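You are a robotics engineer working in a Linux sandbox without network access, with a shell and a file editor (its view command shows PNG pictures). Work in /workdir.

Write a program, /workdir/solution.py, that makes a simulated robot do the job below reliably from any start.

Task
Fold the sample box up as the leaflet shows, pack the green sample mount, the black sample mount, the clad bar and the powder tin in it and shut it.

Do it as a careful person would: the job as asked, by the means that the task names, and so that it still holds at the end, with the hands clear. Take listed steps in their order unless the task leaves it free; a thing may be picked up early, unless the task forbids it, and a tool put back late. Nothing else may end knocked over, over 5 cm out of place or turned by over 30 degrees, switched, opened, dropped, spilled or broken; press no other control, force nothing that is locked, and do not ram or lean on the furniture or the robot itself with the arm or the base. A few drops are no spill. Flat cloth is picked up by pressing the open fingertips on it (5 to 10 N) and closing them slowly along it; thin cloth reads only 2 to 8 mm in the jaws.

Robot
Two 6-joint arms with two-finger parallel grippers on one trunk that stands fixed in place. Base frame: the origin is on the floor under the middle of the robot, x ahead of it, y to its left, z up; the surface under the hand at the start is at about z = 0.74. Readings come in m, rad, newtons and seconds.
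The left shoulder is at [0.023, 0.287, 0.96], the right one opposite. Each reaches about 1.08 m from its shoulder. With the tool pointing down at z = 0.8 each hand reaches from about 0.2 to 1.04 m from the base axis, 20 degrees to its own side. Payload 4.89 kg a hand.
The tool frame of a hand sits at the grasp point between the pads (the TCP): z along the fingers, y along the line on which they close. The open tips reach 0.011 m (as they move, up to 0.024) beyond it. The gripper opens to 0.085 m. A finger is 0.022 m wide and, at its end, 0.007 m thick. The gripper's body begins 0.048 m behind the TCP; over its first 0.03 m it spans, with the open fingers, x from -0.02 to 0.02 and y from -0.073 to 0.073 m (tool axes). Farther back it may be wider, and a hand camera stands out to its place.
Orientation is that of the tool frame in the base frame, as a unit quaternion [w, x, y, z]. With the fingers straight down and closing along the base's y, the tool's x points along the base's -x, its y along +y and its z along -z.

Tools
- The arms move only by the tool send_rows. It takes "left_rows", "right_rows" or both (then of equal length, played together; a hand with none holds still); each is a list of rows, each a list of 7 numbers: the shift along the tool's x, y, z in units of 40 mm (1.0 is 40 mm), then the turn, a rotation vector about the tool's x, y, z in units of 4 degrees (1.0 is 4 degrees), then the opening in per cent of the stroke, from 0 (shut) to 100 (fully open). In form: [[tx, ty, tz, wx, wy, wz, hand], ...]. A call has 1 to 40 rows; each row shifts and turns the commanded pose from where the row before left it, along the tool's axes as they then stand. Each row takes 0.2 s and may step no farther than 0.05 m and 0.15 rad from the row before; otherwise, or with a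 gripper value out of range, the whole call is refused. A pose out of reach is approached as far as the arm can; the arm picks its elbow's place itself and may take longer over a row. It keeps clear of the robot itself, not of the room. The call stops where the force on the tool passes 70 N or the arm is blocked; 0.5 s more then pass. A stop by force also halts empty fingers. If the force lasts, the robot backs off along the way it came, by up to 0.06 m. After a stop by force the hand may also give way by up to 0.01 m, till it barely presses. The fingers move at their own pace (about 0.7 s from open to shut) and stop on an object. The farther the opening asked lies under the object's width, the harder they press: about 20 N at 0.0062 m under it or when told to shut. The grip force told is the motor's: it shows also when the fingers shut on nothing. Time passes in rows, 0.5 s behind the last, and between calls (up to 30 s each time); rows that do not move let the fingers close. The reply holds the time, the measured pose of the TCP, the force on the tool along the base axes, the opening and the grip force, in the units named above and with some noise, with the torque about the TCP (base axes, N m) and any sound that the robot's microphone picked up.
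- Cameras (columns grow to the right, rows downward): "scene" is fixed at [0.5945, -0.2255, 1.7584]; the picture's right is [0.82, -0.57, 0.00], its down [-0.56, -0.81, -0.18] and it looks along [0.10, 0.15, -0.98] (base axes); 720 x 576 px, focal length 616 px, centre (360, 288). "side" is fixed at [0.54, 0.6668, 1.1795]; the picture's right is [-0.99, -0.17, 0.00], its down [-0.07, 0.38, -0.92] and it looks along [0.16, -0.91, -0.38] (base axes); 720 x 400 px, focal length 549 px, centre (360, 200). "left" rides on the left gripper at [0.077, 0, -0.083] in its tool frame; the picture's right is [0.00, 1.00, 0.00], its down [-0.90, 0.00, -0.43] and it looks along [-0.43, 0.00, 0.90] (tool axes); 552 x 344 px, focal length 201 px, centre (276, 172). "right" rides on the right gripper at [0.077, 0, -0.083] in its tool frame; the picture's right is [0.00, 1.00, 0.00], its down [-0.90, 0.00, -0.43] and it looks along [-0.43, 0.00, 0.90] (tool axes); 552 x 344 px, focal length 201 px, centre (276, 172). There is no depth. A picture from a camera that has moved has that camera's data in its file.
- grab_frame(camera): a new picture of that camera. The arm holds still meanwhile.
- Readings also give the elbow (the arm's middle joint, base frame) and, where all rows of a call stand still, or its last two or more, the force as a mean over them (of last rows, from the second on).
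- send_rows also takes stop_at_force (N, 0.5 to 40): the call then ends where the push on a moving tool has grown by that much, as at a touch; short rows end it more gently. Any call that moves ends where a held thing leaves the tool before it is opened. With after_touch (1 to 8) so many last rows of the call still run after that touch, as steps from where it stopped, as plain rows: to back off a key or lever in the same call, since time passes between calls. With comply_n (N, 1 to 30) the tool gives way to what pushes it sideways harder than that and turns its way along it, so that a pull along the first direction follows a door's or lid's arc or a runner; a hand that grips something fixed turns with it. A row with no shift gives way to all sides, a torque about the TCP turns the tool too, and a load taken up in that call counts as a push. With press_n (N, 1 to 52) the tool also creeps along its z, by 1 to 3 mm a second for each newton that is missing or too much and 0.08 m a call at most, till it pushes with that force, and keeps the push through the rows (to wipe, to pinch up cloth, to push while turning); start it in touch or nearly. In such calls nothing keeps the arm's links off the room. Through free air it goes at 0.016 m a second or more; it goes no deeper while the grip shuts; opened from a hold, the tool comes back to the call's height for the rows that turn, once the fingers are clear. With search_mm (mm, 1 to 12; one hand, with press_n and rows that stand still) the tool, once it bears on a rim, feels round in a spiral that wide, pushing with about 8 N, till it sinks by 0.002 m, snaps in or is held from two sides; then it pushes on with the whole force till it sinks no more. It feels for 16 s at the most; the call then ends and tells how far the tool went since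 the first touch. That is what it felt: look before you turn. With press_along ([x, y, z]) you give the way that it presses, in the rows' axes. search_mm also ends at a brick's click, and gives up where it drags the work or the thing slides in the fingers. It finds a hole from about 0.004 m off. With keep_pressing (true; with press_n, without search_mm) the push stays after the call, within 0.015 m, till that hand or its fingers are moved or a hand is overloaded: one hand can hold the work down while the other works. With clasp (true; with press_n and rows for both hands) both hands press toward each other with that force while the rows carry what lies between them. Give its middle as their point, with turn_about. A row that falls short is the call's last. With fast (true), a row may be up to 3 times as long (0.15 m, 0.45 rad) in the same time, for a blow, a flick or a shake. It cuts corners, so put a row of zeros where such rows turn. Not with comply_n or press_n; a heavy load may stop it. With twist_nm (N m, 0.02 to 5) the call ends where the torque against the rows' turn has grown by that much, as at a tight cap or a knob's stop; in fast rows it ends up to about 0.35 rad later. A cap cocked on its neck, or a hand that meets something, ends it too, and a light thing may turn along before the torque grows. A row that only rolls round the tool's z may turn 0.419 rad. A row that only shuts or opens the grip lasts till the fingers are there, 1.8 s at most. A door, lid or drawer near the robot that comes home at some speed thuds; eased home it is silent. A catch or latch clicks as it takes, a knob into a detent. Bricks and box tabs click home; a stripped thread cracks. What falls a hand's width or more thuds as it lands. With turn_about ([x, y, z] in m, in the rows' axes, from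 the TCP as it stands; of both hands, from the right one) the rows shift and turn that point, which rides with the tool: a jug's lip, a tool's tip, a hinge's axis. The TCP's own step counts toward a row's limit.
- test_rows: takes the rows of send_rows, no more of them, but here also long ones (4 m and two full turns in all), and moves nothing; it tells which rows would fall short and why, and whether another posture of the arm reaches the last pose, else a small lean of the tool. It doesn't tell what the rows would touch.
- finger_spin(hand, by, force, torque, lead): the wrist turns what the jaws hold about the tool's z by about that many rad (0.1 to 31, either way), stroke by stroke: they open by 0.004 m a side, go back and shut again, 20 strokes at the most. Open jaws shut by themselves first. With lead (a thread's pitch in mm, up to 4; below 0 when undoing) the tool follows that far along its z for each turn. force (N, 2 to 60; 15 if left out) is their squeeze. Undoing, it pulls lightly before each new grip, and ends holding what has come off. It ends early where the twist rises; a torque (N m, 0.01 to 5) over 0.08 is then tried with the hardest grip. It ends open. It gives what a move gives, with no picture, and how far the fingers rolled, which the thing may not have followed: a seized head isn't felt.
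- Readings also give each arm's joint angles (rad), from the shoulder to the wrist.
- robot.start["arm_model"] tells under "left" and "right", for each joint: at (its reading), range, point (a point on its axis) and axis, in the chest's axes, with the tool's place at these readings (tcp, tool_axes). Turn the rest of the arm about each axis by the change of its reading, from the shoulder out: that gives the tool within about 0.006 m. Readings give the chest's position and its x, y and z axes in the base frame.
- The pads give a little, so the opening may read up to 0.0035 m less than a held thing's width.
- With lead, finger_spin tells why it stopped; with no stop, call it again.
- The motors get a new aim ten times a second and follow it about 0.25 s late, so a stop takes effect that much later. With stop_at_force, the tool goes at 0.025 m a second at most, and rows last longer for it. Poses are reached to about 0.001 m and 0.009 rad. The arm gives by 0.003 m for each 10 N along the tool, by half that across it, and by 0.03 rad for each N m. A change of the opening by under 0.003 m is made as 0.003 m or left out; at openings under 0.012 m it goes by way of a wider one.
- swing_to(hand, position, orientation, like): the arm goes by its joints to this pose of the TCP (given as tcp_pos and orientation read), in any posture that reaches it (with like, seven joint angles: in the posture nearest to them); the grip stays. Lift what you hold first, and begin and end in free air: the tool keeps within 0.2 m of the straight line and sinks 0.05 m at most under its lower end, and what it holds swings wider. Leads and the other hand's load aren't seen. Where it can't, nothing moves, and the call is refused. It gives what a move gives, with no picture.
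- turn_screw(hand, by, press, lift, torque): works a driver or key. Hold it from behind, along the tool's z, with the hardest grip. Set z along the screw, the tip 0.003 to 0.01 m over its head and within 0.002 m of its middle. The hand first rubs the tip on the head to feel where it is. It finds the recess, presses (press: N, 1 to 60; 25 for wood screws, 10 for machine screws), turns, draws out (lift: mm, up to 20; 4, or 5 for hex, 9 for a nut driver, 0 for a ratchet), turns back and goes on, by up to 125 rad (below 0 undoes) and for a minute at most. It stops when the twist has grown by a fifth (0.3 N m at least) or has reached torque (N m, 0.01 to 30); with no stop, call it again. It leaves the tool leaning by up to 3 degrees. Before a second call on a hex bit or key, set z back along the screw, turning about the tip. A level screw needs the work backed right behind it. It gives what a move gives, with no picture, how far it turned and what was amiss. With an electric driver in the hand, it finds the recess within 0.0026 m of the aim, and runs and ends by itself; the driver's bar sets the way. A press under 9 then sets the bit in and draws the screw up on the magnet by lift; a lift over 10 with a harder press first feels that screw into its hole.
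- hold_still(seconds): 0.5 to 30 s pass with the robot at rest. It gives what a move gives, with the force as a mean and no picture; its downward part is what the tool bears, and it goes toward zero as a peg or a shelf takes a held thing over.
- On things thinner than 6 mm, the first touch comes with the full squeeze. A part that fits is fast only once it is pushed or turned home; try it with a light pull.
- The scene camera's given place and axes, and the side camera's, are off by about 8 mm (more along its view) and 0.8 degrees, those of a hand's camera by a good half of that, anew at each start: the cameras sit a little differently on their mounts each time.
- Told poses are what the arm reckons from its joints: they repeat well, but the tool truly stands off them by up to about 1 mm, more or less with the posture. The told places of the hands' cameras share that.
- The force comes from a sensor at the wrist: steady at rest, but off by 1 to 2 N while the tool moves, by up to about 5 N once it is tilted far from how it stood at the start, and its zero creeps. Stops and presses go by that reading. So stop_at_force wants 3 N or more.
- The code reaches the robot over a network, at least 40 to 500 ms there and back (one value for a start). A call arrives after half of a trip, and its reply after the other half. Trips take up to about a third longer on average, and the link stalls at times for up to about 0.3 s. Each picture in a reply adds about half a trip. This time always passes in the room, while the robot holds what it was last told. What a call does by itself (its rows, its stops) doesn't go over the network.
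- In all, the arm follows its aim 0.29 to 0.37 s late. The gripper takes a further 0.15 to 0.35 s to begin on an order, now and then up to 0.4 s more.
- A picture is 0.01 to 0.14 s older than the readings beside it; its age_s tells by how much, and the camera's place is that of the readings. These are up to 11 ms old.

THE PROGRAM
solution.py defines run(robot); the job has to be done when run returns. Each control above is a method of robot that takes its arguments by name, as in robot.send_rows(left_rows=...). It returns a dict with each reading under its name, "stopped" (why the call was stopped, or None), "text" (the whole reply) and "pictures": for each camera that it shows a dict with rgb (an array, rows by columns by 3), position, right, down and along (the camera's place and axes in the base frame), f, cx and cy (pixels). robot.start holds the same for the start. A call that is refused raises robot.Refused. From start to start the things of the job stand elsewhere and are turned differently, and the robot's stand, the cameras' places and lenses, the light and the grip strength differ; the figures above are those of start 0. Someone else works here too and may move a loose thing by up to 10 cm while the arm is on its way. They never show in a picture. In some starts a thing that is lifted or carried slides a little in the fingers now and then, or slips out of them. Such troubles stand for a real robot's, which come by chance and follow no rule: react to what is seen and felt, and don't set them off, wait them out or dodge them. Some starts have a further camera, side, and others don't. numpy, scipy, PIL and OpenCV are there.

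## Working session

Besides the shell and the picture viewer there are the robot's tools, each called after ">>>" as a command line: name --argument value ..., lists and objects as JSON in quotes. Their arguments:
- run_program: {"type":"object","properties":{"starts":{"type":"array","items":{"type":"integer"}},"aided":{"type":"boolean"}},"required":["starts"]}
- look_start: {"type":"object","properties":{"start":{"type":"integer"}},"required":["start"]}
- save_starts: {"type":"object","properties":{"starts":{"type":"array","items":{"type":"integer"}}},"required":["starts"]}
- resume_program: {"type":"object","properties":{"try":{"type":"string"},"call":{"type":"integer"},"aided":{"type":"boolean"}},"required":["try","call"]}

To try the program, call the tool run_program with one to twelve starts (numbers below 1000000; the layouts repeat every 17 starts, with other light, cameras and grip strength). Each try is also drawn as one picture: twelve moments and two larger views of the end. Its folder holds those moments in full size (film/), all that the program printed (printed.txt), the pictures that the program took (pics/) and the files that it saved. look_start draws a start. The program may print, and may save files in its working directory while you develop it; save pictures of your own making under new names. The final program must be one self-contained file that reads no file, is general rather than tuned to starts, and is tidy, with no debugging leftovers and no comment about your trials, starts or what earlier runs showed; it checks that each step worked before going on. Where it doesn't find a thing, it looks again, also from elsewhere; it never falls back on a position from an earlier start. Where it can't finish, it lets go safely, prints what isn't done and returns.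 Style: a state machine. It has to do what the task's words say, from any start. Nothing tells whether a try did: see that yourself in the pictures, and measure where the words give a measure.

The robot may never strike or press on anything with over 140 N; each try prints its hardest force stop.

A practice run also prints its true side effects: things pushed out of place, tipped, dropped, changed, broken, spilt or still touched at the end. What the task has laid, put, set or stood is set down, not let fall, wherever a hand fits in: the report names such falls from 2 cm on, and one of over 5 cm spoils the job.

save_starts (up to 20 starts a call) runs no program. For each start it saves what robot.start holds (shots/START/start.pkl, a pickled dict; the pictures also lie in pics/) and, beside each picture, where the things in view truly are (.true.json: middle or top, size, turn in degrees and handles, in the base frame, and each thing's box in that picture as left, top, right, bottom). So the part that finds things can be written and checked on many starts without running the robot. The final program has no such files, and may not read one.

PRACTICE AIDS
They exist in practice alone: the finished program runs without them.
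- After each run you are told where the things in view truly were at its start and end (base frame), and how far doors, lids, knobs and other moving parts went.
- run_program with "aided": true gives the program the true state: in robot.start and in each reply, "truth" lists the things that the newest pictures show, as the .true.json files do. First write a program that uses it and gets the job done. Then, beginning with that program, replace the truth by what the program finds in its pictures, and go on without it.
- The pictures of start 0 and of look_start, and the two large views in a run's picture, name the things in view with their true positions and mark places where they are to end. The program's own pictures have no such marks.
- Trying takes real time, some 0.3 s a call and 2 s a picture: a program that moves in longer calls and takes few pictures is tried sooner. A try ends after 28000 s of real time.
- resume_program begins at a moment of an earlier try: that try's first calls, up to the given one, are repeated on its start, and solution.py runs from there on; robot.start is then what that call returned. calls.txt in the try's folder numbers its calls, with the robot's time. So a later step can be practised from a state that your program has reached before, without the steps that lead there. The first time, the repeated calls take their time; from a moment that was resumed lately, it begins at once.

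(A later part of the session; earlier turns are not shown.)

>>> run_program --starts '[221,171,173,176,179,182,189,191]' --aided true

```text
start 221: the program crashed; ended at 885 s after 377 calls; force stops 0; side effects: black sample mount was let fall 2 cm into its place; picture: runs/070_start221/film.png
truly, at the start (base frame, m): sample box middle [0.695, -0.121, 0.741], turned -82.0 degrees; green sample mount middle [0.625, 0.067, 0.75], turned -18.0 degrees; sample box inside top [0.696, -0.121, 0.743], turned -82.0 degrees; black sample mount middle [0.674, 0.137, 0.75], turned 79.0 degrees; clad bar middle [0.644, -0.393, 0.749], turned -89.0 degrees; powder tin middle [0.897, -0.357, 0.752], turned -131.0 degrees; sample box right front ear middle [0.613, -0.244, 0.741], turned to 0.0 degrees (shut 90.0, open 0.0); outer cone middle [0.73, 0.315, 0.876], turned -90.0 degrees; sample box right side middle [0.709, -0.231, 0.741], turned to 0.0 degrees (shut 90.0, open 0.0); sample box inner wall middle [0.554, -0.14, 0.741], turned to 0.0 degrees (shut 90.0, open 0.0); sample box wall top middle [0.577, -0.137, 0.741], turned to 0.0 degrees (shut 90.0, open 0.0); sample box front wall middle [0.599, -0.134, 0.741], turned to -0.0 degrees (shut 90.0, open 0.0); union nut middle [0.73, 0.315, 0.839], turned -90.0 degrees; sample box left front ear middle [0.584, -0.024, 0.741], turned to 0.0 degrees (shut 90.0, open 0.0); sample box left side middle [0.68, -0.011, 0.741], turned to 0.0 degrees (shut 90.0, open 0.0); sample box right back ear middle [0.804, -0.219, 0.741], turned to 0.0 degrees (shut 90.0, open 0.0)
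truly, at the end (base frame, m): sample box middle [0.599, -0.143, 0.741], turned -84.0 degrees; green sample mount middle [0.572, -0.112, 0.753], turned 27.0 degrees; sample box inside top [0.601, -0.143, 0.743], turned -84.0 degrees; black sample mount middle [0.614, -0.083, 0.763], turned 6.0 degrees; clad bar middle [0.644, -0.393, 0.749], turned -89.0 degrees; powder tin middle [0.897, -0.357, 0.752], turned -131.0 degrees; sample box left lid wing middle [0.728, -0.037, 0.834], turned to 66.3 degrees (shut 90.0, open 0.0); sample box right lid wing middle [0.746, -0.222, 0.834], turned to 65.9 degrees (shut 90.0, open 0.0); sample box right side middle [0.608, -0.234, 0.761], turned to 89.6 degrees (shut 90.0, open 0.0); sample box left side middle [0.59, -0.052, 0.761], turned to 89.7 degrees (shut 90.0, open 0.0); sample box lid flap middle [0.778, -0.125, 0.896], turned to 65.7 degrees (shut 90.0, open 0.0); sample box left back ear middle [0.665, -0.067, 0.761], turned to 90.2 degrees (shut 90.0, open 0.0); sample box right back ear middle [0.679, -0.205, 0.761], turned to 89.1 degrees (shut 90.0, open 0.0); sample box right front ear middle [0.533, -0.217, 0.761], turned to 89.5 degrees (shut 90.0, open 0.0); sample box lid middle [0.746, -0.128, 0.824], turned to 19.2 degrees (shut 90.0, open 0.0); sample box left front ear middle [0.52, -0.083, 0.761], turned to 89.5 degrees (shut 90.0, open 0.0)
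truly, parts that move: sample box right front ear turns from 90 (shut) to 0 (open) degrees: 0 at the start, -45.3 to 153.5 on the way, 89.5 at the end; sample box right side turns from 90 (shut) to 0 (open) degrees: 0 at the start, -0.1 to 150.6 on the way, 89.6 at the end; sample box inner wall turns from 90 (shut) to 0 (open) degrees: 0 at the start, -0.6 to 109.1 on the way, 86.3 at the end; sample box wall top turns from 90 (shut) to 0 (open) degrees: 0 at the start, -0.5 to 98.9 on the way, 92.7 at the end; sample box front wall turns from 90 (shut) to 0 (open) degrees: -0 at the start, -0 to 90.8 on the way, 89.2 at the end; sample box left front ear turns from 90 (shut) to 0 (open) degrees: 0 at the start, -48.1 to 157.6 on the way, 89.5 at the end; sample box left side turns from 90 (shut) to 0 (open) degrees: 0 at the start, -0.1 to 151.3 on the way, 89.7 at the end; sample box right back ear turns from 90 (shut) to 0 (open) degrees: 0 at the start, -45.3 to 152 on the way, 89.1 at the end
pack green sample mount: dropped for the test at 101
pack black sample mount: dropped for the test at 73
pack black sample mount: no way to get at the black sample mount
Traceback (most recent call last):
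  File "solution.py", line 2084, in run
    try: job.run()
         ~~~~~~~^^
  File "solution.py", line 1148, in run
    state = self.next_state()
  File "solution.py", line 2036, in next_state
    pickle.dump(plain(d), open(f"state_{spy.n}.pkl", "wb"))
    ~~~~~~~~~~~^^^^^^^^^^^^^^^^^^^^^^^^^^^^^^^^^^^^^^^^^^^^
_pickle.PicklingError: Can't pickle <class '<run_path>.Item'>: import of module '<run_path>' failed

start 171: the program crashed; ended at 798 s after 411 calls; force stops 0; side effects: green sample mount was let fall 3 cm into its place; picture: runs/070_start171/film.png
truly, at the start (base frame, m): sample box middle [0.729, -0.149, 0.741], turned -88.0 degrees; green sample mount middle [0.554, 0.079, 0.75], turned -97.0 degrees; sample box inside top [0.731, -0.149, 0.743], turned -88.0 degrees; black sample mount middle [0.697, 0.046, 0.75], turned -138.0 degrees; clad bar middle [0.612, -0.364, 0.749], turned -38.0 degrees; powder tin middle [0.926, -0.352, 0.752], turned -149.0 degrees; outer cone middle [0.73, 0.315, 0.876], turned -90.0 degrees; union nut middle [0.73, 0.315, 0.839], turned -90.0 degrees; scrap tray middle [0.81, 0.16, 0.752], turned -90.0 degrees; sample box right front ear middle [0.636, -0.263, 0.741], turned to 0.0 degrees (shut 90.0, open 0.0); sample box left front ear middle [0.628, -0.042, 0.741], turned to 0.0 degrees (shut 90.0, open 0.0); sample box left side middle [0.725, -0.038, 0.741], turned to 0.0 degrees (shut 90.0, open 0.0); burnt lens middle [0.7, 0.455, 0.748], turned -90.0 degrees; sample box inner wall middle [0.588, -0.154, 0.741], turned to 0.0 degrees (shut 90.0, open 0.0); sample box right side middle [0.733, -0.26, 0.741], turned to 0.0 degrees (shut 90.0, open 0.0); sample box wall top middle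 [0.61, -0.153, 0.741], turned to 0.0 degrees (shut 90.0, open 0.0)
truly, at the end (base frame, m): sample box middle [0.605, -0.166, 0.741], turned -77.0 degrees; green sample mount middle [0.56, -0.048, 0.76], turned -173.0 degrees; sample box inside top [0.607, -0.166, 0.743], turned -77.0 degrees; black sample mount middle [0.696, 0.061, 0.75], turned -139.0 degrees; clad bar middle [0.612, -0.364, 0.749], turned -38.0 degrees; powder tin middle [0.926, -0.352, 0.752], turned -149.0 degrees; sample box left lid wing middle [0.715, -0.045, 0.836], turned to 66.1 degrees (shut 90.0, open 0.0); sample box right lid wing middle [0.757, -0.226, 0.836], turned to 66.1 degrees (shut 90.0, open 0.0); sample box lid flap middle [0.773, -0.127, 0.901], turned to 66.7 degrees (shut 90.0, open 0.0); sample box right side middle [0.626, -0.255, 0.761], turned to 89.3 degrees (shut 90.0, open 0.0); sample box left back ear middle [0.661, -0.082, 0.761], turned to 90.0 degrees (shut 90.0, open 0.0); sample box left side middle [0.585, -0.076, 0.761], turned to 89.0 degrees (shut 90.0, open 0.0); sample box lid middle [0.746, -0.134, 0.827], turned to 20.2 degrees (shut 90.0, open 0.0); sample box right front ear middle [0.549, -0.248, 0.761], turned to 89.5 degrees (shut 90.0, open 0.0); sample box right back ear middle [0.692, -0.217, 0.761], turned to 89.5 degrees (shut 90.0, open 0.0); sample box wall top middle [0.534, -0.183, 0.781], turned to 89.2 degrees (shut 90.0, open 0.0)
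truly, parts that move: sample box right front ear turns from 90 (shut) to 0 (open) degrees: 0 at the start, -43.2 to 155.1 on the way, 89.5 at the end; sample box left front ear turns from 90 (shut) to 0 (open) degrees: 0 at the start, -35.9 to 154.7 on the way, 89.5 at the end; sample box left side turns from 90 (shut) to 0 (open) degrees: 0 at the start, -0.1 to 148.3 on the way, 89 at the end; sample box inner wall turns from 90 (shut) to 0 (open) degrees: 0 at the start, -0.6 to 108.8 on the way, 89.7 at the end; sample box right side turns from 90 (shut) to 0 (open) degrees: 0 at the start, -0.1 to 150 on the way, 89.3 at the end; sample box wall top turns from 90 (shut) to 0 (open) degrees: 0 at the start, -0.5 to 98.3 on the way, 89.2 at the end; sample box back wall turns from 90 (shut) to 0 (open) degrees: -0 at the start, -0.3 to 46.6 on the way, 38.8 at the end; sample box right back ear turns from 90 (shut) to 0 (open) degrees: 0 at the start, -43.1 to 154.2 on the way, 89.5 at the end
pack green sample mount: dropped for the test at 97
pack green sample mount: no way to get at the green sample mount
Traceback (most recent call last):
  File "solution.py", line 2084, in run
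    try: job.run()
         ~~~~~~~^^
  File "solution.py", line 1148, in run
    state = self.next_state()
  File "solution.py", line 2036, in next_state
    pickle.dump(plain(d), open(f"state_{spy.n}.pkl", "wb"))
    ~~~~~~~~~~~^^^^^^^^^^^^^^^^^^^^^^^^^^^^^^^^^^^^^^^^^^^^
_pickle.PicklingError: Can't pickle <class '<run_path>.Item'>: import of module '<run_path>' failed

start 173: the program ran to its end; ended at 1220 s after 582 calls; force stops 0; side effects: none; picture: runs/070_start173/film.png
truly, at the start (base frame, m): sample box middle [0.736, -0.228, 0.741], turned -83.0 degrees; green sample mount middle [0.597, 0.034, 0.75], turned 178.0 degrees; sample box inside top [0.738, -0.228, 0.743], turned -83.0 degrees; black sample mount middle [0.647, -0.044, 0.75], turned -179.0 degrees; clad bar middle [0.672, -0.482, 0.749], turned -129.0 degrees; powder tin middle [0.882, -0.448, 0.752], turned 118.0 degrees; sample box left front ear middle [0.626, -0.129, 0.741], turned to 0.0 degrees (shut 90.0, open 0.0); sample box left side middle [0.723, -0.118, 0.741], turned to 0.0 degrees (shut 90.0, open 0.0); outer cone middle [0.78, 0.215, 0.876], turned -90.0 degrees; union nut middle [0.78, 0.215, 0.839], turned -90.0 degrees; sample box inner wall middle [0.596, -0.245, 0.741], turned to 0.0 degrees (shut 90.0, open 0.0); sample box wall top middle [0.618, -0.242, 0.741], turned to 0.0 degrees (shut 90.0, open 0.0); sample box front wall middle [0.641, -0.239, 0.741], turned to -0.0 degrees (shut 90.0, open 0.0); sample box left back ear middle [0.818, -0.107, 0.741], turned to 0.0 degrees (shut 90.0, open 0.0); scrap tray middle [0.86, 0.06, 0.752], turned -90.0 degrees; sample box right front ear middle [0.652, -0.35, 0.741], turned to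 0.0 degrees (shut 90.0, open 0.0)
truly, at the end (base frame, m): sample box middle [0.638, -0.184, 0.741], turned -85.0 degrees; green sample mount middle [0.608, -0.153, 0.753], turned -114.0 degrees; sample box inside top [0.64, -0.184, 0.743], turned -85.0 degrees; black sample mount middle [0.664, -0.148, 0.753], turned -173.0 degrees; clad bar middle [0.673, -0.216, 0.752], turned 94.0 degrees; powder tin middle [0.621, -0.219, 0.755], turned -86.0 degrees; sample box right front ear middle [0.571, -0.257, 0.761], turned to 89.5 degrees (shut 90.0, open 0.0); sample box wall top middle [0.565, -0.19, 0.78], turned to 89.9 degrees (shut 90.0, open 0.0); sample box front wall middle [0.562, -0.19, 0.761], turned to 89.2 degrees (shut 90.0, open 0.0); sample box inner wall middle [0.569, -0.189, 0.761], turned to 89.0 degrees (shut 90.0, open 0.0); sample box lid flap middle [0.575, -0.189, 0.758], turned to 99.2 degrees (shut 90.0, open 0.0); sample box left front ear middle [0.56, -0.123, 0.761], turned to 89.5 degrees (shut 90.0, open 0.0); sample box right side middle [0.646, -0.275, 0.761], turned to 89.4 degrees (shut 90.0, open 0.0); sample box right lid wing middle [0.648, -0.271, 0.762], turned to 87.1 degrees (shut 90.0, open 0.0); sample box lid middle [0.643, -0.183, 0.777], turned to 92.2 degrees (shut 90.0, open 0.0)
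truly, parts that move: sample box left front ear turns from 90 (shut) to 0 (open) degrees: 0 at the start, -36.9 to 152.1 on the way, 89.5 at the end; sample box left side turns from 90 (shut) to 0 (open) degrees: 0 at the start, -0.1 to 148.5 on the way, 89.3 at the end; sample box inner wall turns from 90 (shut) to 0 (open) degrees: 0 at the start, -0.6 to 109 on the way, 89 at the end; sample box wall top turns from 90 (shut) to 0 (open) degrees: 0 at the start, -0.4 to 98.6 on the way, 89.9 at the end; sample box front wall turns from 90 (shut) to 0 (open) degrees: -0 at the start, -0.1 to 90.7 on the way, 89.2 at the end; sample box left back ear turns from 90 (shut) to 0 (open) degrees: 0 at the start, -36.9 to 153.7 on the way, 90 at the end; sample box right front ear turns from 90 (shut) to 0 (open) degrees: 0 at the start, -47 to 154.7 on the way, 89.5 at the end; sample box right side turns from 90 (shut) to 0 (open) degrees: 0 at the start, -0.1 to 151.1 on the way, 89.4 at the end
pack green sample mount: dropped for the test at 120
pack black sample mount: dropped for the test at 106
pack clad bar: dropped for the test at 92
pack powder tin: dropped for the test at 84
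The box is folded, packed and shut.

start 176: the program crashed; ended at 1003 s after 453 calls; force stops 0; side effects: clad bar was let fall 5 cm into its place; picture: runs/070_start176/film.png
truly, at the start (base frame, m): sample box middle [0.663, -0.213, 0.741], turned -69.0 degrees; green sample mount middle [0.594, 0.042, 0.75], turned 85.0 degrees; sample box inside top [0.664, -0.212, 0.743], turned -69.0 degrees; black sample mount middle [0.682, 0.036, 0.75], turned -111.0 degrees; clad bar middle [0.732, -0.417, 0.749], turned 112.0 degrees; powder tin middle [0.63, -0.445, 0.752], turned 78.0 degrees; outer cone middle [0.73, 0.265, 0.876], turned -90.0 degrees; union nut middle [0.73, 0.265, 0.839], turned -90.0 degrees; sample box left back ear middle [0.711, -0.075, 0.741], turned to 0.0 degrees (shut 90.0, open 0.0); sample box left side middle [0.622, -0.109, 0.741], turned to 0.0 degrees (shut 90.0, open 0.0); scrap tray middle [0.81, 0.11, 0.752], turned -90.0 degrees; sample box left lid wing middle [0.802, -0.049, 0.741], turned to 0.0 degrees (shut 90.0, open 0.0); sample box left front ear middle [0.532, -0.145, 0.741], turned to 0.0 degrees (shut 90.0, open 0.0); sample box right front ear middle [0.613, -0.352, 0.741], turned to 0.0 degrees (shut 90.0, open 0.0); sample box back wall middle [0.752, -0.178, 0.741], turned to -0.0 degrees (shut 90.0, open 0.0); sample box lid middle [0.837, -0.144, 0.741], turned to 0.0 degrees (shut 90.0, open 0.0)
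truly, at the end (base frame, m): sample box middle [0.598, -0.153, 0.741], turned -83.0 degrees; green sample mount middle [0.568, -0.123, 0.753], turned 174.0 degrees; sample box inside top [0.6, -0.153, 0.743], turned -83.0 degrees; black sample mount middle [0.624, -0.116, 0.753], turned 173.0 degrees; clad bar middle [0.628, -0.205, 0.752], turned 97.0 degrees; powder tin middle [0.63, -0.445, 0.752], turned 78.0 degrees; sample box left lid wing middle [0.724, -0.044, 0.834], turned to 66.5 degrees (shut 90.0, open 0.0); sample box right lid wing middle [0.747, -0.228, 0.834], turned to 65.4 degrees (shut 90.0, open 0.0); sample box right side middle [0.609, -0.244, 0.761], turned to 89.3 degrees (shut 90.0, open 0.0); sample box left side middle [0.587, -0.062, 0.761], turned to 89.2 degrees (shut 90.0, open 0.0); sample box lid flap middle [0.777, -0.131, 0.896], turned to 66.9 degrees (shut 90.0, open 0.0); sample box left back ear middle [0.662, -0.075, 0.761], turned to 90.4 degrees (shut 90.0, open 0.0); outer cone middle [0.73, 0.265, 0.876], turned -90.0 degrees; sample box right back ear middle [0.68, -0.213, 0.761], turned to 89.4 degrees (shut 90.0, open 0.0); sample box right front ear middle [0.534, -0.229, 0.761], turned to 89.5 degrees (shut 90.0, open 0.0); sample box lid middle [0.745, -0.135, 0.825], turned to 17.6 degrees (shut 90.0, open 0.0)
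truly, parts that move: sample box left back ear turns from 90 (shut) to 0 (open) degrees: 0 at the start, -42.8 to 156 on the way, 90.4 at the end; sample box left side turns from 90 (shut) to 0 (open) degrees: 0 at the start, -0.1 to 150 on the way, 89.2 at the end; sample box left lid wing turns from 90 (shut) to 0 (open) degrees: 0 at the start, 0 to 123.5 on the way, 66.5 at the end; sample box left front ear turns from 90 (shut) to 0 (open) degrees: 0 at the start, -42.9 to 153.4 on the way, 89.5 at the end; sample box right front ear turns from 90 (shut) to 0 (open) degrees: 0 at the start, -45.9 to 155.7 on the way, 89.5 at the end; sample box back wall turns from 90 (shut) to 0 (open) degrees: -0 at the start, -0.3 to 47.1 on the way, 38 at the end; sample box lid turns from 90 (shut) to 0 (open) degrees: 0 at the start, -0.3 to 46.6 on the way, 17.6 at the end; sample box inner wall turns from 90 (shut) to 0 (open) degrees: 0 at the start, -0.5 to 110.2 on the way, 87.1 at the end
park black sample mount: the black sample mount is not between the fingers
pack green sample mount: dropped for the test at 116
pack black sample mount: dropped for the test at 105
pack clad bar: dropped for the test at 71
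pack clad bar: the clad bar is not under the fingers
Traceback (most recent call last):
  File "solution.py", line 2084, in run
    try: job.run()
         ~~~~~~~^^
  File "solution.py", line 1148, in run
    state = self.next_state()
  File "solution.py", line 2036, in next_state
    pickle.dump(plain(d), open(f"state_{spy.n}.pkl", "wb"))
    ~~~~~~~~~~~^^^^^^^^^^^^^^^^^^^^^^^^^^^^^^^^^^^^^^^^^^^^
_pickle.PicklingError: Can't pickle <class '<run_path>.Item'>: import of module '<run_path>' failed

start 179: the program ran to its end; ended at 1384 s after 650 calls; force stops 0; side effects: powder tin was let fall 3 cm into its place; picture: runs/070_start179/film.png
truly, at the start (base frame, m): sample box middle [0.664, -0.183, 0.741], turned -120.0 degrees; green sample mount middle [0.681, 0.133, 0.75], turned 155.0 degrees; sample box inside top [0.665, -0.184, 0.743], turned -120.0 degrees; black sample mount middle [0.72, 0.017, 0.75], turned 121.0 degrees; clad bar middle [0.635, -0.487, 0.749], turned 34.0 degrees; powder tin middle [0.598, -0.376, 0.752], turned 55.0 degrees; sample box left front ear middle [0.634, -0.039, 0.741], turned to 0.0 degrees (shut 90.0, open 0.0); sample box left side middle [0.719, -0.087, 0.741], turned to 0.0 degrees (shut 90.0, open 0.0); sample box inner wall middle [0.54, -0.113, 0.741], turned to 0.0 degrees (shut 90.0, open 0.0); sample box wall top middle [0.56, -0.124, 0.741], turned to 0.0 degrees (shut 90.0, open 0.0); sample box right side middle [0.609, -0.28, 0.741], turned to 0.0 degrees (shut 90.0, open 0.0); sample box front wall middle [0.58, -0.136, 0.741], turned to -0.0 degrees (shut 90.0, open 0.0); sample box right front ear middle [0.524, -0.232, 0.741], turned to 0.0 degrees (shut 90.0, open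 0.0); outer cone middle [0.73, 0.315, 0.876], turned -90.0 degrees; sample box right back ear middle [0.692, -0.327, 0.741], turned to 0.0 degrees (shut 90.0, open 0.0); union nut middle [0.73, 0.315, 0.839], turned -90.0 degrees
truly, at the end (base frame, m): sample box middle [0.595, -0.141, 0.741], turned -88.0 degrees; green sample mount middle [0.567, -0.11, 0.753], turned -148.0 degrees; sample box inside top [0.597, -0.141, 0.743], turned -88.0 degrees; black sample mount middle [0.623, -0.107, 0.753], turned 177.0 degrees; clad bar middle [0.629, -0.173, 0.752], turned -88.0 degrees; powder tin middle [0.576, -0.205, 0.755], turned 59.0 degrees; sample box right front ear middle [0.525, -0.212, 0.761], turned to 89.5 degrees (shut 90.0, open 0.0); sample box wall top middle [0.522, -0.144, 0.781], turned to 88.7 degrees (shut 90.0, open 0.0); sample box front wall middle [0.519, -0.145, 0.761], turned to 89.2 degrees (shut 90.0, open 0.0); sample box inner wall middle [0.526, -0.144, 0.761], turned to 90.3 degrees (shut 90.0, open 0.0); sample box lid flap middle [0.531, -0.144, 0.758], turned to 94.1 degrees (shut 90.0, open 0.0); sample box right side middle [0.599, -0.233, 0.761], turned to 89.3 degrees (shut 90.0, open 0.0); sample box right lid wing middle [0.602, -0.229, 0.762], turned to 87.1 degrees (shut 90.0, open 0.0); sample box left front ear middle [0.519, -0.077, 0.761], turned to 89.5 degrees (shut 90.0, open 0.0); sample box lid middle [0.6, -0.141, 0.777], turned to 92.1 degrees (shut 90.0, open 0.0); outer cone middle [0.73, 0.315, 0.876], turned -90.0 degrees
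truly, parts that move: sample box left front ear turns from 90 (shut) to 0 (open) degrees: 0 at the start, -47.2 to 151.9 on the way, 89.5 at the end; sample box left side turns from 90 (shut) to 0 (open) degrees: 0 at the start, -0.1 to 151.1 on the way, 89.6 at the end; sample box inner wall turns from 90 (shut) to 0 (open) degrees: 0 at the start, -0.7 to 109.6 on the way, 90.3 at the end; sample box wall top turns from 90 (shut) to 0 (open) degrees: 0 at the start, -0.8 to 98.8 on the way, 88.7 at the end; sample box right side turns from 90 (shut) to 0 (open) degrees: 0 at the start, -0.1 to 151 on the way, 89.3 at the end; sample box front wall turns from 90 (shut) to 0 (open) degrees: -0 at the start, -0 to 90.8 on the way, 89.2 at the end; sample box right front ear turns from 90 (shut) to 0 (open) degrees: 0 at the start, -46.8 to 155.7 on the way, 89.5 at the end; sample box right back ear turns from 90 (shut) to 0 (open) degrees: 0 at the start, -46.7 to 155.4 on the way, 90.3 at the end
pack green sample mount: dropped for the test at 73
pack black sample mount: dropped for the test at 87
pack clad bar: the clad bar is not between the fingers
pack clad bar: dropped for the test at 98
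pack powder tin: dropped for the test at 68
The box is folded, packed and shut.

start 182: the program ran to its end; ended at 1159 s after 525 calls; force stops 0; side effects: none; picture: runs/070_start182/film.png
truly, at the start (base frame, m): sample box middle [0.562, -0.19, 0.741], turned -65.0 degrees; green sample mount middle [0.535, 0.058, 0.75], turned -35.0 degrees; sample box inside top [0.563, -0.189, 0.743], turned -65.0 degrees; black sample mount middle [0.605, 0.087, 0.75], turned -111.0 degrees; clad bar middle [0.659, -0.488, 0.749], turned -155.0 degrees; powder tin middle [0.581, -0.407, 0.752], turned 88.0 degrees; sample box right front ear middle [0.521, -0.332, 0.741], turned to 0.0 degrees (shut 90.0, open 0.0); sample box right side middle [0.609, -0.29, 0.741], turned to 0.0 degrees (shut 90.0, open 0.0); outer cone middle [0.63, 0.265, 0.876], turned -90.0 degrees; sample box inner wall middle [0.434, -0.25, 0.741], turned to 0.0 degrees (shut 90.0, open 0.0); sample box wall top middle [0.454, -0.241, 0.741], turned to -0.0 degrees (shut 90.0, open 0.0); sample box front wall middle [0.475, -0.231, 0.741], turned to -0.0 degrees (shut 90.0, open 0.0); sample box left back ear middle [0.601, -0.049, 0.741], turned to 0.0 degrees (shut 90.0, open 0.0); union nut middle [0.63, 0.265, 0.839], turned -90.0 degrees; sample box left side middle [0.514, -0.089, 0.741], turned to 0.0 degrees (shut 90.0, open 0.0); sample box left lid wing middle [0.69, -0.017, 0.741], turned to 0.0 degrees (shut 90.0, open 0.0)
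truly, at the end (base frame, m): sample box middle [0.515, -0.147, 0.741], turned -83.0 degrees; green sample mount middle [0.486, -0.116, 0.753], turned 44.0 degrees; sample box inside top [0.517, -0.146, 0.743], turned -83.0 degrees; black sample mount middle [0.539, -0.109, 0.753], turned 80.0 degrees; clad bar middle [0.549, -0.179, 0.752], turned -82.0 degrees; powder tin middle [0.494, -0.183, 0.755], turned 108.0 degrees; sample box right front ear middle [0.451, -0.223, 0.761], turned to 89.5 degrees (shut 90.0, open 0.0); sample box wall top middle [0.442, -0.156, 0.78], turned to 91.2 degrees (shut 90.0, open 0.0); sample box front wall middle [0.439, -0.156, 0.761], turned to 89.2 degrees (shut 90.0, open 0.0); sample box inner wall middle [0.446, -0.155, 0.761], turned to 87.8 degrees (shut 90.0, open 0.0); sample box right side middle [0.527, -0.238, 0.761], turned to 89.5 degrees (shut 90.0, open 0.0); sample box lid flap middle [0.452, -0.155, 0.76], turned to 99.6 degrees (shut 90.0, open 0.0); sample box right lid wing middle [0.529, -0.233, 0.763], turned to 87.1 degrees (shut 90.0, open 0.0); outer cone middle [0.63, 0.265, 0.876], turned -90.0 degrees; union nut middle [0.63, 0.265, 0.839], turned -90.0 degrees; burnt lens middle [0.6, 0.405, 0.748], turned -90.0 degrees
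truly, parts that move: sample box right front ear turns from 90 (shut) to 0 (open) degrees: 0 at the start, -43.7 to 154.3 on the way, 89.5 at the end; sample box right side turns from 90 (shut) to 0 (open) degrees: 0 at the start, -0.1 to 150.2 on the way, 89.5 at the end; sample box inner wall turns from 90 (shut) to 0 (open) degrees: 0 at the start, -0.6 to 109 on the way, 87.8 at the end; sample box wall top turns from 90 (shut) to 0 (open) degrees: -0 at the start, -0.5 to 98.3 on the way, 91.2 at the end; sample box front wall turns from 90 (shut) to 0 (open) degrees: -0 at the start, -0 to 90.7 on the way, 89.2 at the end; sample box left back ear turns from 90 (shut) to 0 (open) degrees: 0 at the start, -43.9 to 155.2 on the way, 90 at the end; sample box left side turns from 90 (shut) to 0 (open) degrees: 0 at the start, -0.1 to 150.3 on the way, 89.5 at the end; sample box left lid wing turns from 90 (shut) to 0 (open) degrees: 0 at the start, 0 to 123.6 on the way, 87.1 at the end
pack green sample mount: dropped for the test at 105
pack black sample mount: dropped for the test at 83
pack clad bar: dropped for the test at 120
pack powder tin: dropped for the test at 68
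The box is folded, packed and shut.

start 189: the program ran to its end; ended at 1245 s after 585 calls; force stops 0; side effects: black sample mount was let fall 3 cm into its place; picture: runs/070_start189/film.png
truly, at the start (base frame, m): sample box middle [0.758, -0.214, 0.741], turned -112.0 degrees; green sample mount middle [0.767, 0.147, 0.75], turned 20.0 degrees; sample box inside top [0.759, -0.214, 0.743], turned -112.0 degrees; black sample mount middle [0.692, -0.015, 0.75], turned -55.0 degrees; clad bar middle [0.674, -0.387, 0.749], turned -23.0 degrees; powder tin middle [0.852, -0.468, 0.752], turned -11.0 degrees; sample box right side middle [0.715, -0.316, 0.741], turned to 0.0 degrees (shut 90.0, open 0.0); sample box right front ear middle [0.625, -0.279, 0.741], turned to 0.0 degrees (shut 90.0, open 0.0); sample box right back ear middle [0.804, -0.352, 0.741], turned to 0.0 degrees (shut 90.0, open 0.0); outer cone middle [0.78, 0.265, 0.876], turned -90.0 degrees; union nut middle [0.78, 0.265, 0.839], turned -90.0 degrees; sample box front wall middle [0.669, -0.177, 0.741], turned to -0.0 degrees (shut 90.0, open 0.0); sample box wall top middle [0.647, -0.168, 0.741], turned to 0.0 degrees (shut 90.0, open 0.0); sample box right lid wing middle [0.894, -0.38, 0.741], turned to 0.0 degrees (shut 90.0, open 0.0); sample box inner wall middle [0.627, -0.16, 0.741], turned to 0.0 degrees (shut 90.0, open 0.0); sample box left front ear middle [0.71, -0.074, 0.741], turned to 0.0 degrees (shut 90.0, open 0.0)
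truly, at the end (base frame, m): sample box middle [0.642, -0.152, 0.741], turned -86.0 degrees; green sample mount middle [0.615, -0.12, 0.753], turned 41.0 degrees; sample box inside top [0.644, -0.152, 0.743], turned -86.0 degrees; black sample mount middle [0.66, -0.036, 0.75], turned -57.0 degrees; clad bar middle [0.674, -0.387, 0.749], turned -23.0 degrees; powder tin middle [0.852, -0.468, 0.752], turned -11.0 degrees; sample box right front ear middle [0.574, -0.225, 0.761], turned to 89.5 degrees (shut 90.0, open 0.0); sample box wall top middle [0.569, -0.158, 0.781], turned to 88.9 degrees (shut 90.0, open 0.0); sample box front wall middle [0.566, -0.158, 0.761], turned to 89.2 degrees (shut 90.0, open 0.0); sample box inner wall middle [0.573, -0.158, 0.762], turned to 90.1 degrees (shut 90.0, open 0.0); sample box right side middle [0.65, -0.244, 0.761], turned to 89.6 degrees (shut 90.0, open 0.0); sample box left front ear middle [0.564, -0.091, 0.761], turned to 89.5 degrees (shut 90.0, open 0.0)
truly, parts that move: sample box right side turns from 90 (shut) to 0 (open) degrees: 0 at the start, -0.1 to 149.8 on the way, 89.6 at the end; sample box right front ear turns from 90 (shut) to 0 (open) degrees: 0 at the start, -42.2 to 152.8 on the way, 89.5 at the end; sample box right back ear turns from 90 (shut) to 0 (open) degrees: 0 at the start, -42.1 to 153 on the way, 89.1 at the end; sample box front wall turns from 90 (shut) to 0 (open) degrees: -0 at the start, -0 to 90.7 on the way, 89.2 at the end; sample box wall top turns from 90 (shut) to 0 (open) degrees: 0 at the start, -0.5 to 98.3 on the way, 88.9 at the end; sample box right lid wing turns from 90 (shut) to 0 (open) degrees: 0 at the start, 0 to 123.7 on the way, 66.3 at the end; sample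 box inner wall turns from 90 (shut) to 0 (open) degrees: 0 at the start, -0.6 to 109.3 on the way, 90.1 at the end; sample box left front ear turns from 90 (shut) to 0 (open) degrees: 0 at the start, -38.8 to 154 on the way, 89.5 at the end
pack green sample mount: dropped for the test at 123
pack black sample mount: dropped for the test at 114
pack black sample mount: the black sample mount is not under the fingers
pack black sample mount: the black sample mount is not under the fingers
pack black sample mount: the black sample mount is not under the fingers
pack black sample mount: the black sample mount is not under the fingers
pack black sample mount: the black sample mount is not under the fingers
pack black sample mount: the black sample mount is not under the fingers
pack black sample mount: the black sample mount is not under the fingers
pack black sample mount: the black sample mount is not under the fingers
pack black sample mount: the black sample mount is not under the fingers
Gave up at 'pack black sample mount'. Not done: packing the black sample mount, packing the clad bar, packing the powder tin, shutting the box.

start 191: the program crashed; ended at 1008 s after 502 calls; force stops 0; side effects: black sample mount was let fall 3 cm into its place; picture: runs/070_start191/film.png
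truly, at the start (base frame, m): sample box middle [0.664, -0.212, 0.742], turned 88.0 degrees; green sample mount middle [0.588, 0.11, 0.75], turned 97.0 degrees; sample box inside top [0.663, -0.212, 0.743], turned 88.0 degrees; black sample mount middle [0.634, -0.017, 0.75], turned -150.0 degrees; clad bar middle [0.612, -0.418, 0.749], turned -68.0 degrees; powder tin middle [0.741, -0.423, 0.752], turned -152.0 degrees; outer cone middle [0.63, 0.265, 0.876], turned -90.0 degrees; union nut middle [0.63, 0.265, 0.839], turned -90.0 degrees; sample box left lid wing middle [0.472, -0.308, 0.741], turned to 0.0 degrees (shut 90.0, open 0.0); sample box left back ear middle [0.566, -0.32, 0.742], turned to 0.0 degrees (shut 90.0, open 0.0); sample box left side middle [0.661, -0.323, 0.742], turned to -0.0 degrees (shut 90.0, open 0.0); scrap tray middle [0.71, 0.11, 0.752], turned -90.0 degrees; sample box lid middle [0.477, -0.207, 0.741], turned to 0.1 degrees (shut 90.0, open 0.0); sample box back wall middle [0.568, -0.209, 0.742], turned to -0.1 degrees (shut 90.0, open 0.0); sample box lid flap middle [0.39, -0.204, 0.741], turned to -0.0 degrees (shut 90.0, open 0.0); sample box right back ear middle [0.572, -0.098, 0.742], turned to 0.0 degrees (shut 90.0, open 0.0)
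truly, at the end (base frame, m): sample box middle [0.516, -0.142, 0.741], turned -89.0 degrees; green sample mount middle [0.489, -0.11, 0.753], turned 137.0 degrees; sample box inside top [0.518, -0.142, 0.743], turned -89.0 degrees; black sample mount middle [0.529, -0.067, 0.763], turned -179.0 degrees; clad bar middle [0.818, -0.381, 0.749], turned -70.0 degrees; powder tin middle [0.741, -0.423, 0.752], turned -152.0 degrees; sample box left lid wing middle [0.654, -0.046, 0.833], turned to 65.9 degrees (shut 90.0, open 0.0); sample box right lid wing middle [0.658, -0.232, 0.833], turned to 65.5 degrees (shut 90.0, open 0.0); sample box left side middle [0.514, -0.05, 0.761], turned to 89.5 degrees (shut 90.0, open 0.0); sample box right side middle [0.518, -0.233, 0.761], turned to 89.6 degrees (shut 90.0, open 0.0); outer cone middle [0.63, 0.265, 0.876], turned -90.0 degrees; sample box left back ear middle [0.588, -0.071, 0.761], turned to 90.0 degrees (shut 90.0, open 0.0); sample box right back ear middle [0.591, -0.21, 0.761], turned to 88.0 degrees (shut 90.0, open 0.0); union nut middle [0.63, 0.265, 0.839], turned -90.0 degrees; sample box lid flap middle [0.698, -0.138, 0.894], turned to 68.1 degrees (shut 90.0, open 0.0); sample box left front ear middle [0.442, -0.076, 0.761], turned to 89.5 degrees (shut 90.0, open 0.0)
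truly, parts that move: sample box left lid wing turns from 90 (shut) to 0 (open) degrees: 0 at the start, 0 to 122.7 on the way, 65.9 at the end; sample box left back ear turns from 90 (shut) to 0 (open) degrees: 0 at the start, -41.1 to 154.8 on the way, 90 at the end; sample box left side turns from 90 (shut) to 0 (open) degrees: -0 at the start, -0.1 to 149.5 on the way, 89.5 at the end; sample box lid turns from 90 (shut) to 0 (open) degrees: 0.1 at the start, -0.3 to 46.6 on the way, 17.8 at the end; sample box back wall turns from 90 (shut) to 0 (open) degrees: -0.1 at the start, -0.3 to 47.2 on the way, 36.9 at the end; sample box lid flap turns from 90 (shut) to 0 (open) degrees: -0 at the start, -0 to 118.8 on the way, 68.1 at the end; sample box right back ear turns from 90 (shut) to 0 (open) degrees: 0 at the start, -45.8 to 150.8 on the way, 88 at the end; sample box right lid wing turns from 90 (shut) to 0 (open) degrees: 0 at the start, 0 to 123.8 on the way, 65.5 at the end
pack green sample mount: dropped for the test at 60
pack black sample mount: dropped for the test at 88
pack black sample mount: no way to get at the black sample mount
Traceback (most recent call last):
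  File "solution.py", line 2084, in run
    try: job.run()
         ~~~~~~~^^
  File "solution.py", line 1148, in run
    state = self.next_state()
  File "solution.py", line 2036, in next_state
    pickle.dump(plain(d), open(f"state_{spy.n}.pkl", "wb"))
    ~~~~~~~~~~~^^^^^^^^^^^^^^^^^^^^^^^^^^^^^^^^^^^^^^^^^^^^
_pickle.PicklingError: Can't pickle <class '<run_path>.Item'>: import of module '<run_path>' failed
```

```bash
cd /workdir && ls && ls src dev | head -120 && wc -l src/* && md5sum solution.py dev/final_v9.py && cat dev/hook.py && cat dev/build.py
```

```text
__pycache__
a.png
dev
o1.txt
o2.txt
pics
runs
shots
solution.py
src
src_v1
src_v2
src_v3
src_v4
src_v5
src_v6
src_v7
src_v8
src_v9
start0
truth_summary.py
dev:
a.txt
b.txt
base0.py
build.py
c26.pkl
dry.py
final_v1.py
final_v9.py
hook.py
kin.py
lg.sh
lib.py
mk.sh
mont.py
montage66.py
o.png
p_ajar.py
p_caught.py
p_drop.py
p_drop2.py
rect.py
sub.py
t1.py
t10.py
t11.py
t12.py
t13.py
t14.py
t15.py
t16.py
t17.py
t18.py
t19.py
t2.py
t20.py
t21.py
t22.py
t23.py
t24.py
t25.py
t26.py
t27.py
t28.py
t29.py
t3.py
t30.py
t31.py
t32.py
t33.py
t34.py
t35.py
t36.py
t37.py
t4.py
t5.py
t6.py
t7.py
t8.py
t9.py
util.py
v.py

src:
10_head.py
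20_box.py
30_vision.py
40_robot.py
45_plans.py
50_job.py
   88 src/10_head.py
  105 src/20_box.py
  503 src/30_vision.py
  250 src/40_robot.py
  131 src/45_plans.py
  902 src/50_job.py
 1979 total
65d2fc04d8910d61ac9cf7d0733383f2  solution.py
cd1a05db2a2c04fbe1b57c2028691a2a  dev/final_v9.py


# ================= development hook (not part of the final program)
import pickle, time, traceback, base64
np.set_printoptions(precision=1, suppress=True, linewidth=200)
LOG = open("log.txt", "w"); SHOTS = open("shots.pkl", "wb")
def log(*a): print(*a, file=LOG, flush=True)
def short(n): return "".join(w[0] for w in n.replace("sample box ", "").replace("lid wing","wing").split()) if n not in ("flap", "sample box flap") else "fl"
class Spy:
    def __init__(s, r): s.r, s.start, s.Refused, s.n, s.job, s.T, s.seen = r, r.start, r.Refused, CALL0, None, {}, {}
    def __getattr__(s, name):
        def call(**k):
            rep = getattr(s.r, name)(**k); s.n += 1; J = s.job
            for t in rep.get("truth") or []: s.T[t["name"]] = t
            if name == "grab_frame":
                pickle.dump(dict(n=s.n, camera=k["camera"], balls=np.vstack([J.hands.balls(h) for h in HANDS]), truth=dict(s.T), box=J.box and tuple(J.box), folds=dict(J.folds), errors=J.errors), SHOTS); SHOTS.flush()
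                return rep
            J.hands.reply = rep; box = J.box or TABLE; msg = f"#{s.n} {rep['clock']:.0f}s " + ("wait" if name == "hold_still" else "".join(o[0] for o in k if "rows" not in o))
            for h in HANDS:
                f = box.axes.T @ J.hands.force(h)
                if h + "_rows" in k or name == "hold_still":
                    msg += f" |{h[0]} {box.from_table(J.hands.tip(h))} e{box.axes.T @ (J.hands.measured(h).point - J.hands.aim[h].point)} F{f.round().astype(int)} o{J.hands.opening(h):.1f}".replace("  ", " ").replace("[ ", "[")
                elif np.abs(f).max() > 4: msg += f" |{h[0]} F{f.round().astype(int)}"
            extra = [l[:70] for l in rep["text"].split("\n") if not l.startswith(("left_", "right_", "chest", "clock", "left joints", "right joints"))]
            log(msg, *extra, s.changes()); return rep
        return call
    def folds(s): return {short(n): round(t["now"]) for n, t in s.T.items() if "now" in t and n.startswith("sample box")}
    def changes(s):
        now = s.folds(); new = {k: v for k, v in now.items() if abs(s.seen.get(k, 0) - v) > 1}; s.seen.update(new)
        return " ".join(f"{k}:{v}" for k, v in new.items())
    def miss(s, place):
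        t = s.T.get("sample box")
        return "" if not t else f"miss {place.origin[:2] - np.array(t['centre'][:2]) * 1000} {(place.yaw - t['yaw']) % 180 - 90:.1f}"
class Stop(BaseException): pass
class DevJob(Job):
    def next_state(s):
        st = Job.next_state(s); spy = s.hands.robot
        log(f"== after #{spy.n} next {st} box {np.array(s.box) if s.box else None} cpu {time.process_time():.0f} true {' '.join(f'{k}:{v}' for k, v in spy.folds().items() if v)}")
        d = {k: v for k, v in s.__dict__.items() if k != "hands"}; d["aim"] = s.hands.aim; d["start"] = {k: spy.start[k] for k in ("arm_model", "chest position")}; d["T"] = spy.T
        pickle.dump(plain(d), open(f"state_{spy.n}.pkl", "wb"))
        if st and STOP and " ".join(st).startswith(STOP): raise Stop
        return st
    def measure(s, views, place):
        unsure = list(s.guesses[0]); f = Job.measure(s, views, place); spy = s.hands.robot; T = spy.folds()
        log(f"   look#{spy.n} match {f.match:.2f} doubt {f.doubt:.2f} moved {f.place.origin[:2] - place.origin[:2]} {f.place.yaw - place.yaw:.1f}", spy.miss(f.place), *[f"{short(n)} {f.folds[n]:.0f}/{T.get(short(n))}" for n in unsure])
        if CHEAT and "sample box" in spy.T:
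            folds = {n: spy.T.get("sample box " + n.replace("wing", "lid wing"), spy.T.get("sample box " + n, {})).get("now", f.folds[n]) for n in PANELS}
            t = spy.T["sample box"]; true = Place(t["centre"][0] * 1000, t["centre"][1] * 1000, wrap(t["yaw"] + 90))
            g = fit_box(views, true, folds, (), (4, 2.5)); log(f"      cheat match {g.match:.2f} doubt {g.doubt:.2f}", spy.miss(g.place))
            return Fit(g.place if np.linalg.norm(g.place.origin - true.origin) < 2.2 and abs(wrap(g.place.yaw - true.yaw)) < 1 else true, folds, 1, 0)
        return f
    def map_table(s, view, *a):
        Job.map_table(s, view, *a); T = s.hands.robot.T
        log(f"   items#{s.hands.robot.n} {view.camera}", *[f"{n[:5]}{'' if p.shape == ITEMS[n] else '[flip]' if p.shape.height == ITEMS[n].height else '[side]'} {np.array(p.place)}" + (f" miss {np.linalg.norm(p.origin[:2] - np.array(T[n]['centre'][:2]) * 1000):.1f}" if n in T else "") for n, p in s.items.items()])
    def carry(s, name, grasp, way, *a):
        log("   carry", name, tuple(grasp), np.array(way[-1])); return Job.carry(s, name, grasp, way, *a)
    def draw_out(s, name):
        log("   draw_out", name); return Job.draw_out(s, name)
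    def survey(s):
        Job.survey(s); log("   table", np.array(s.table), s.hands.robot.miss(s.box), {k: v.round(1).tolist() for k, v in s.errors.items()})
KINDS = {c.__name__: c for c in (Place, Table, Hold, Pose, Item, Shape)}
def plain(v):
    if type(v).__name__ in KINDS: return ("NT", type(v).__name__, [plain(x) for x in v])
    if isinstance(v, Area): return ("AREA", np.packbits(v.distances == 0))
    if type(v) is dict: return {k: plain(x) for k, x in v.items()}
    if type(v) is tuple: return ("T", [plain(x) for x in v])
    return v
def rich(v):
    if type(v) is dict: return {k: rich(x) for k, x in v.items()}
    if type(v) is tuple:
        if v[0] == "NT": return KINDS[v[1]](*map(rich, v[2]))
        if v[0] == "AREA": return Area(np.unpackbits(v[1])[:Area.GRID[..., 0].size].reshape(Area.GRID.shape[:2]))
        return tuple(map(rich, v[1]))
    return v
_print = print
def print(*a, **k):
    if "file" not in k: log("!!", *a)
    _print(*a, **k)
def run(robot):
    spy = Spy(robot)
    if STATE:
        import zlib
        d = rich(pickle.loads(zlib.decompress(base64.b64decode(STATE)))); spy.start = {**d.pop("start"), **robot.hold_still(seconds=0.5)}; spy.T = d.pop("T"); spy.n += 1
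    job = spy.job = DevJob(spy)
    if STATE:
        job.hands.aim = d.pop("aim"); job.__dict__.update(d)
        job.items = {n: p if isinstance(p, Item) else Item(ITEMS[n], p) for n, p in job.items.items()}
    try: job.run()
    except Stop: pass
    except Exception: log(traceback.format_exc()); raise
# build.py [final] | [stop=STATE] [from=runs/xxx:CALL]
import sys,glob,base64,zlib,pickle,re
A=dict(a.split('=',1) if '=' in a else (a,1) for a in sys.argv[1:])
s=''.join(open(f).read().rstrip('\n')+'\n\n' for f in sorted(glob.glob('/workdir/src/*.py'))).rstrip('\n')+'\n'
if 'final' not in A:
    st='';c0=0;first={}
    if 'from' in A:
        r,c0=A['from'].split(':'); st=base64.b64encode(zlib.compress(open(f'/workdir/runs/{r}/state_{c0}.pkl','rb').read())).decode()
        m=pickle.load(open('/workdir/shots/0/start.pkl','rb'))
    s+=f"\nSTOP={A.get('stop','')!r}\nCALL0={c0}\nSTATE={st!r}\nCHEAT={'cheat' in A}\n"+open('/workdir/dev/hook.py').read()
if 'patch' in A: exec(open('/workdir/dev/'+A['patch']).read())
open('/workdir/solution.py','w').write(s); compile(s,'solution.py','exec')
```

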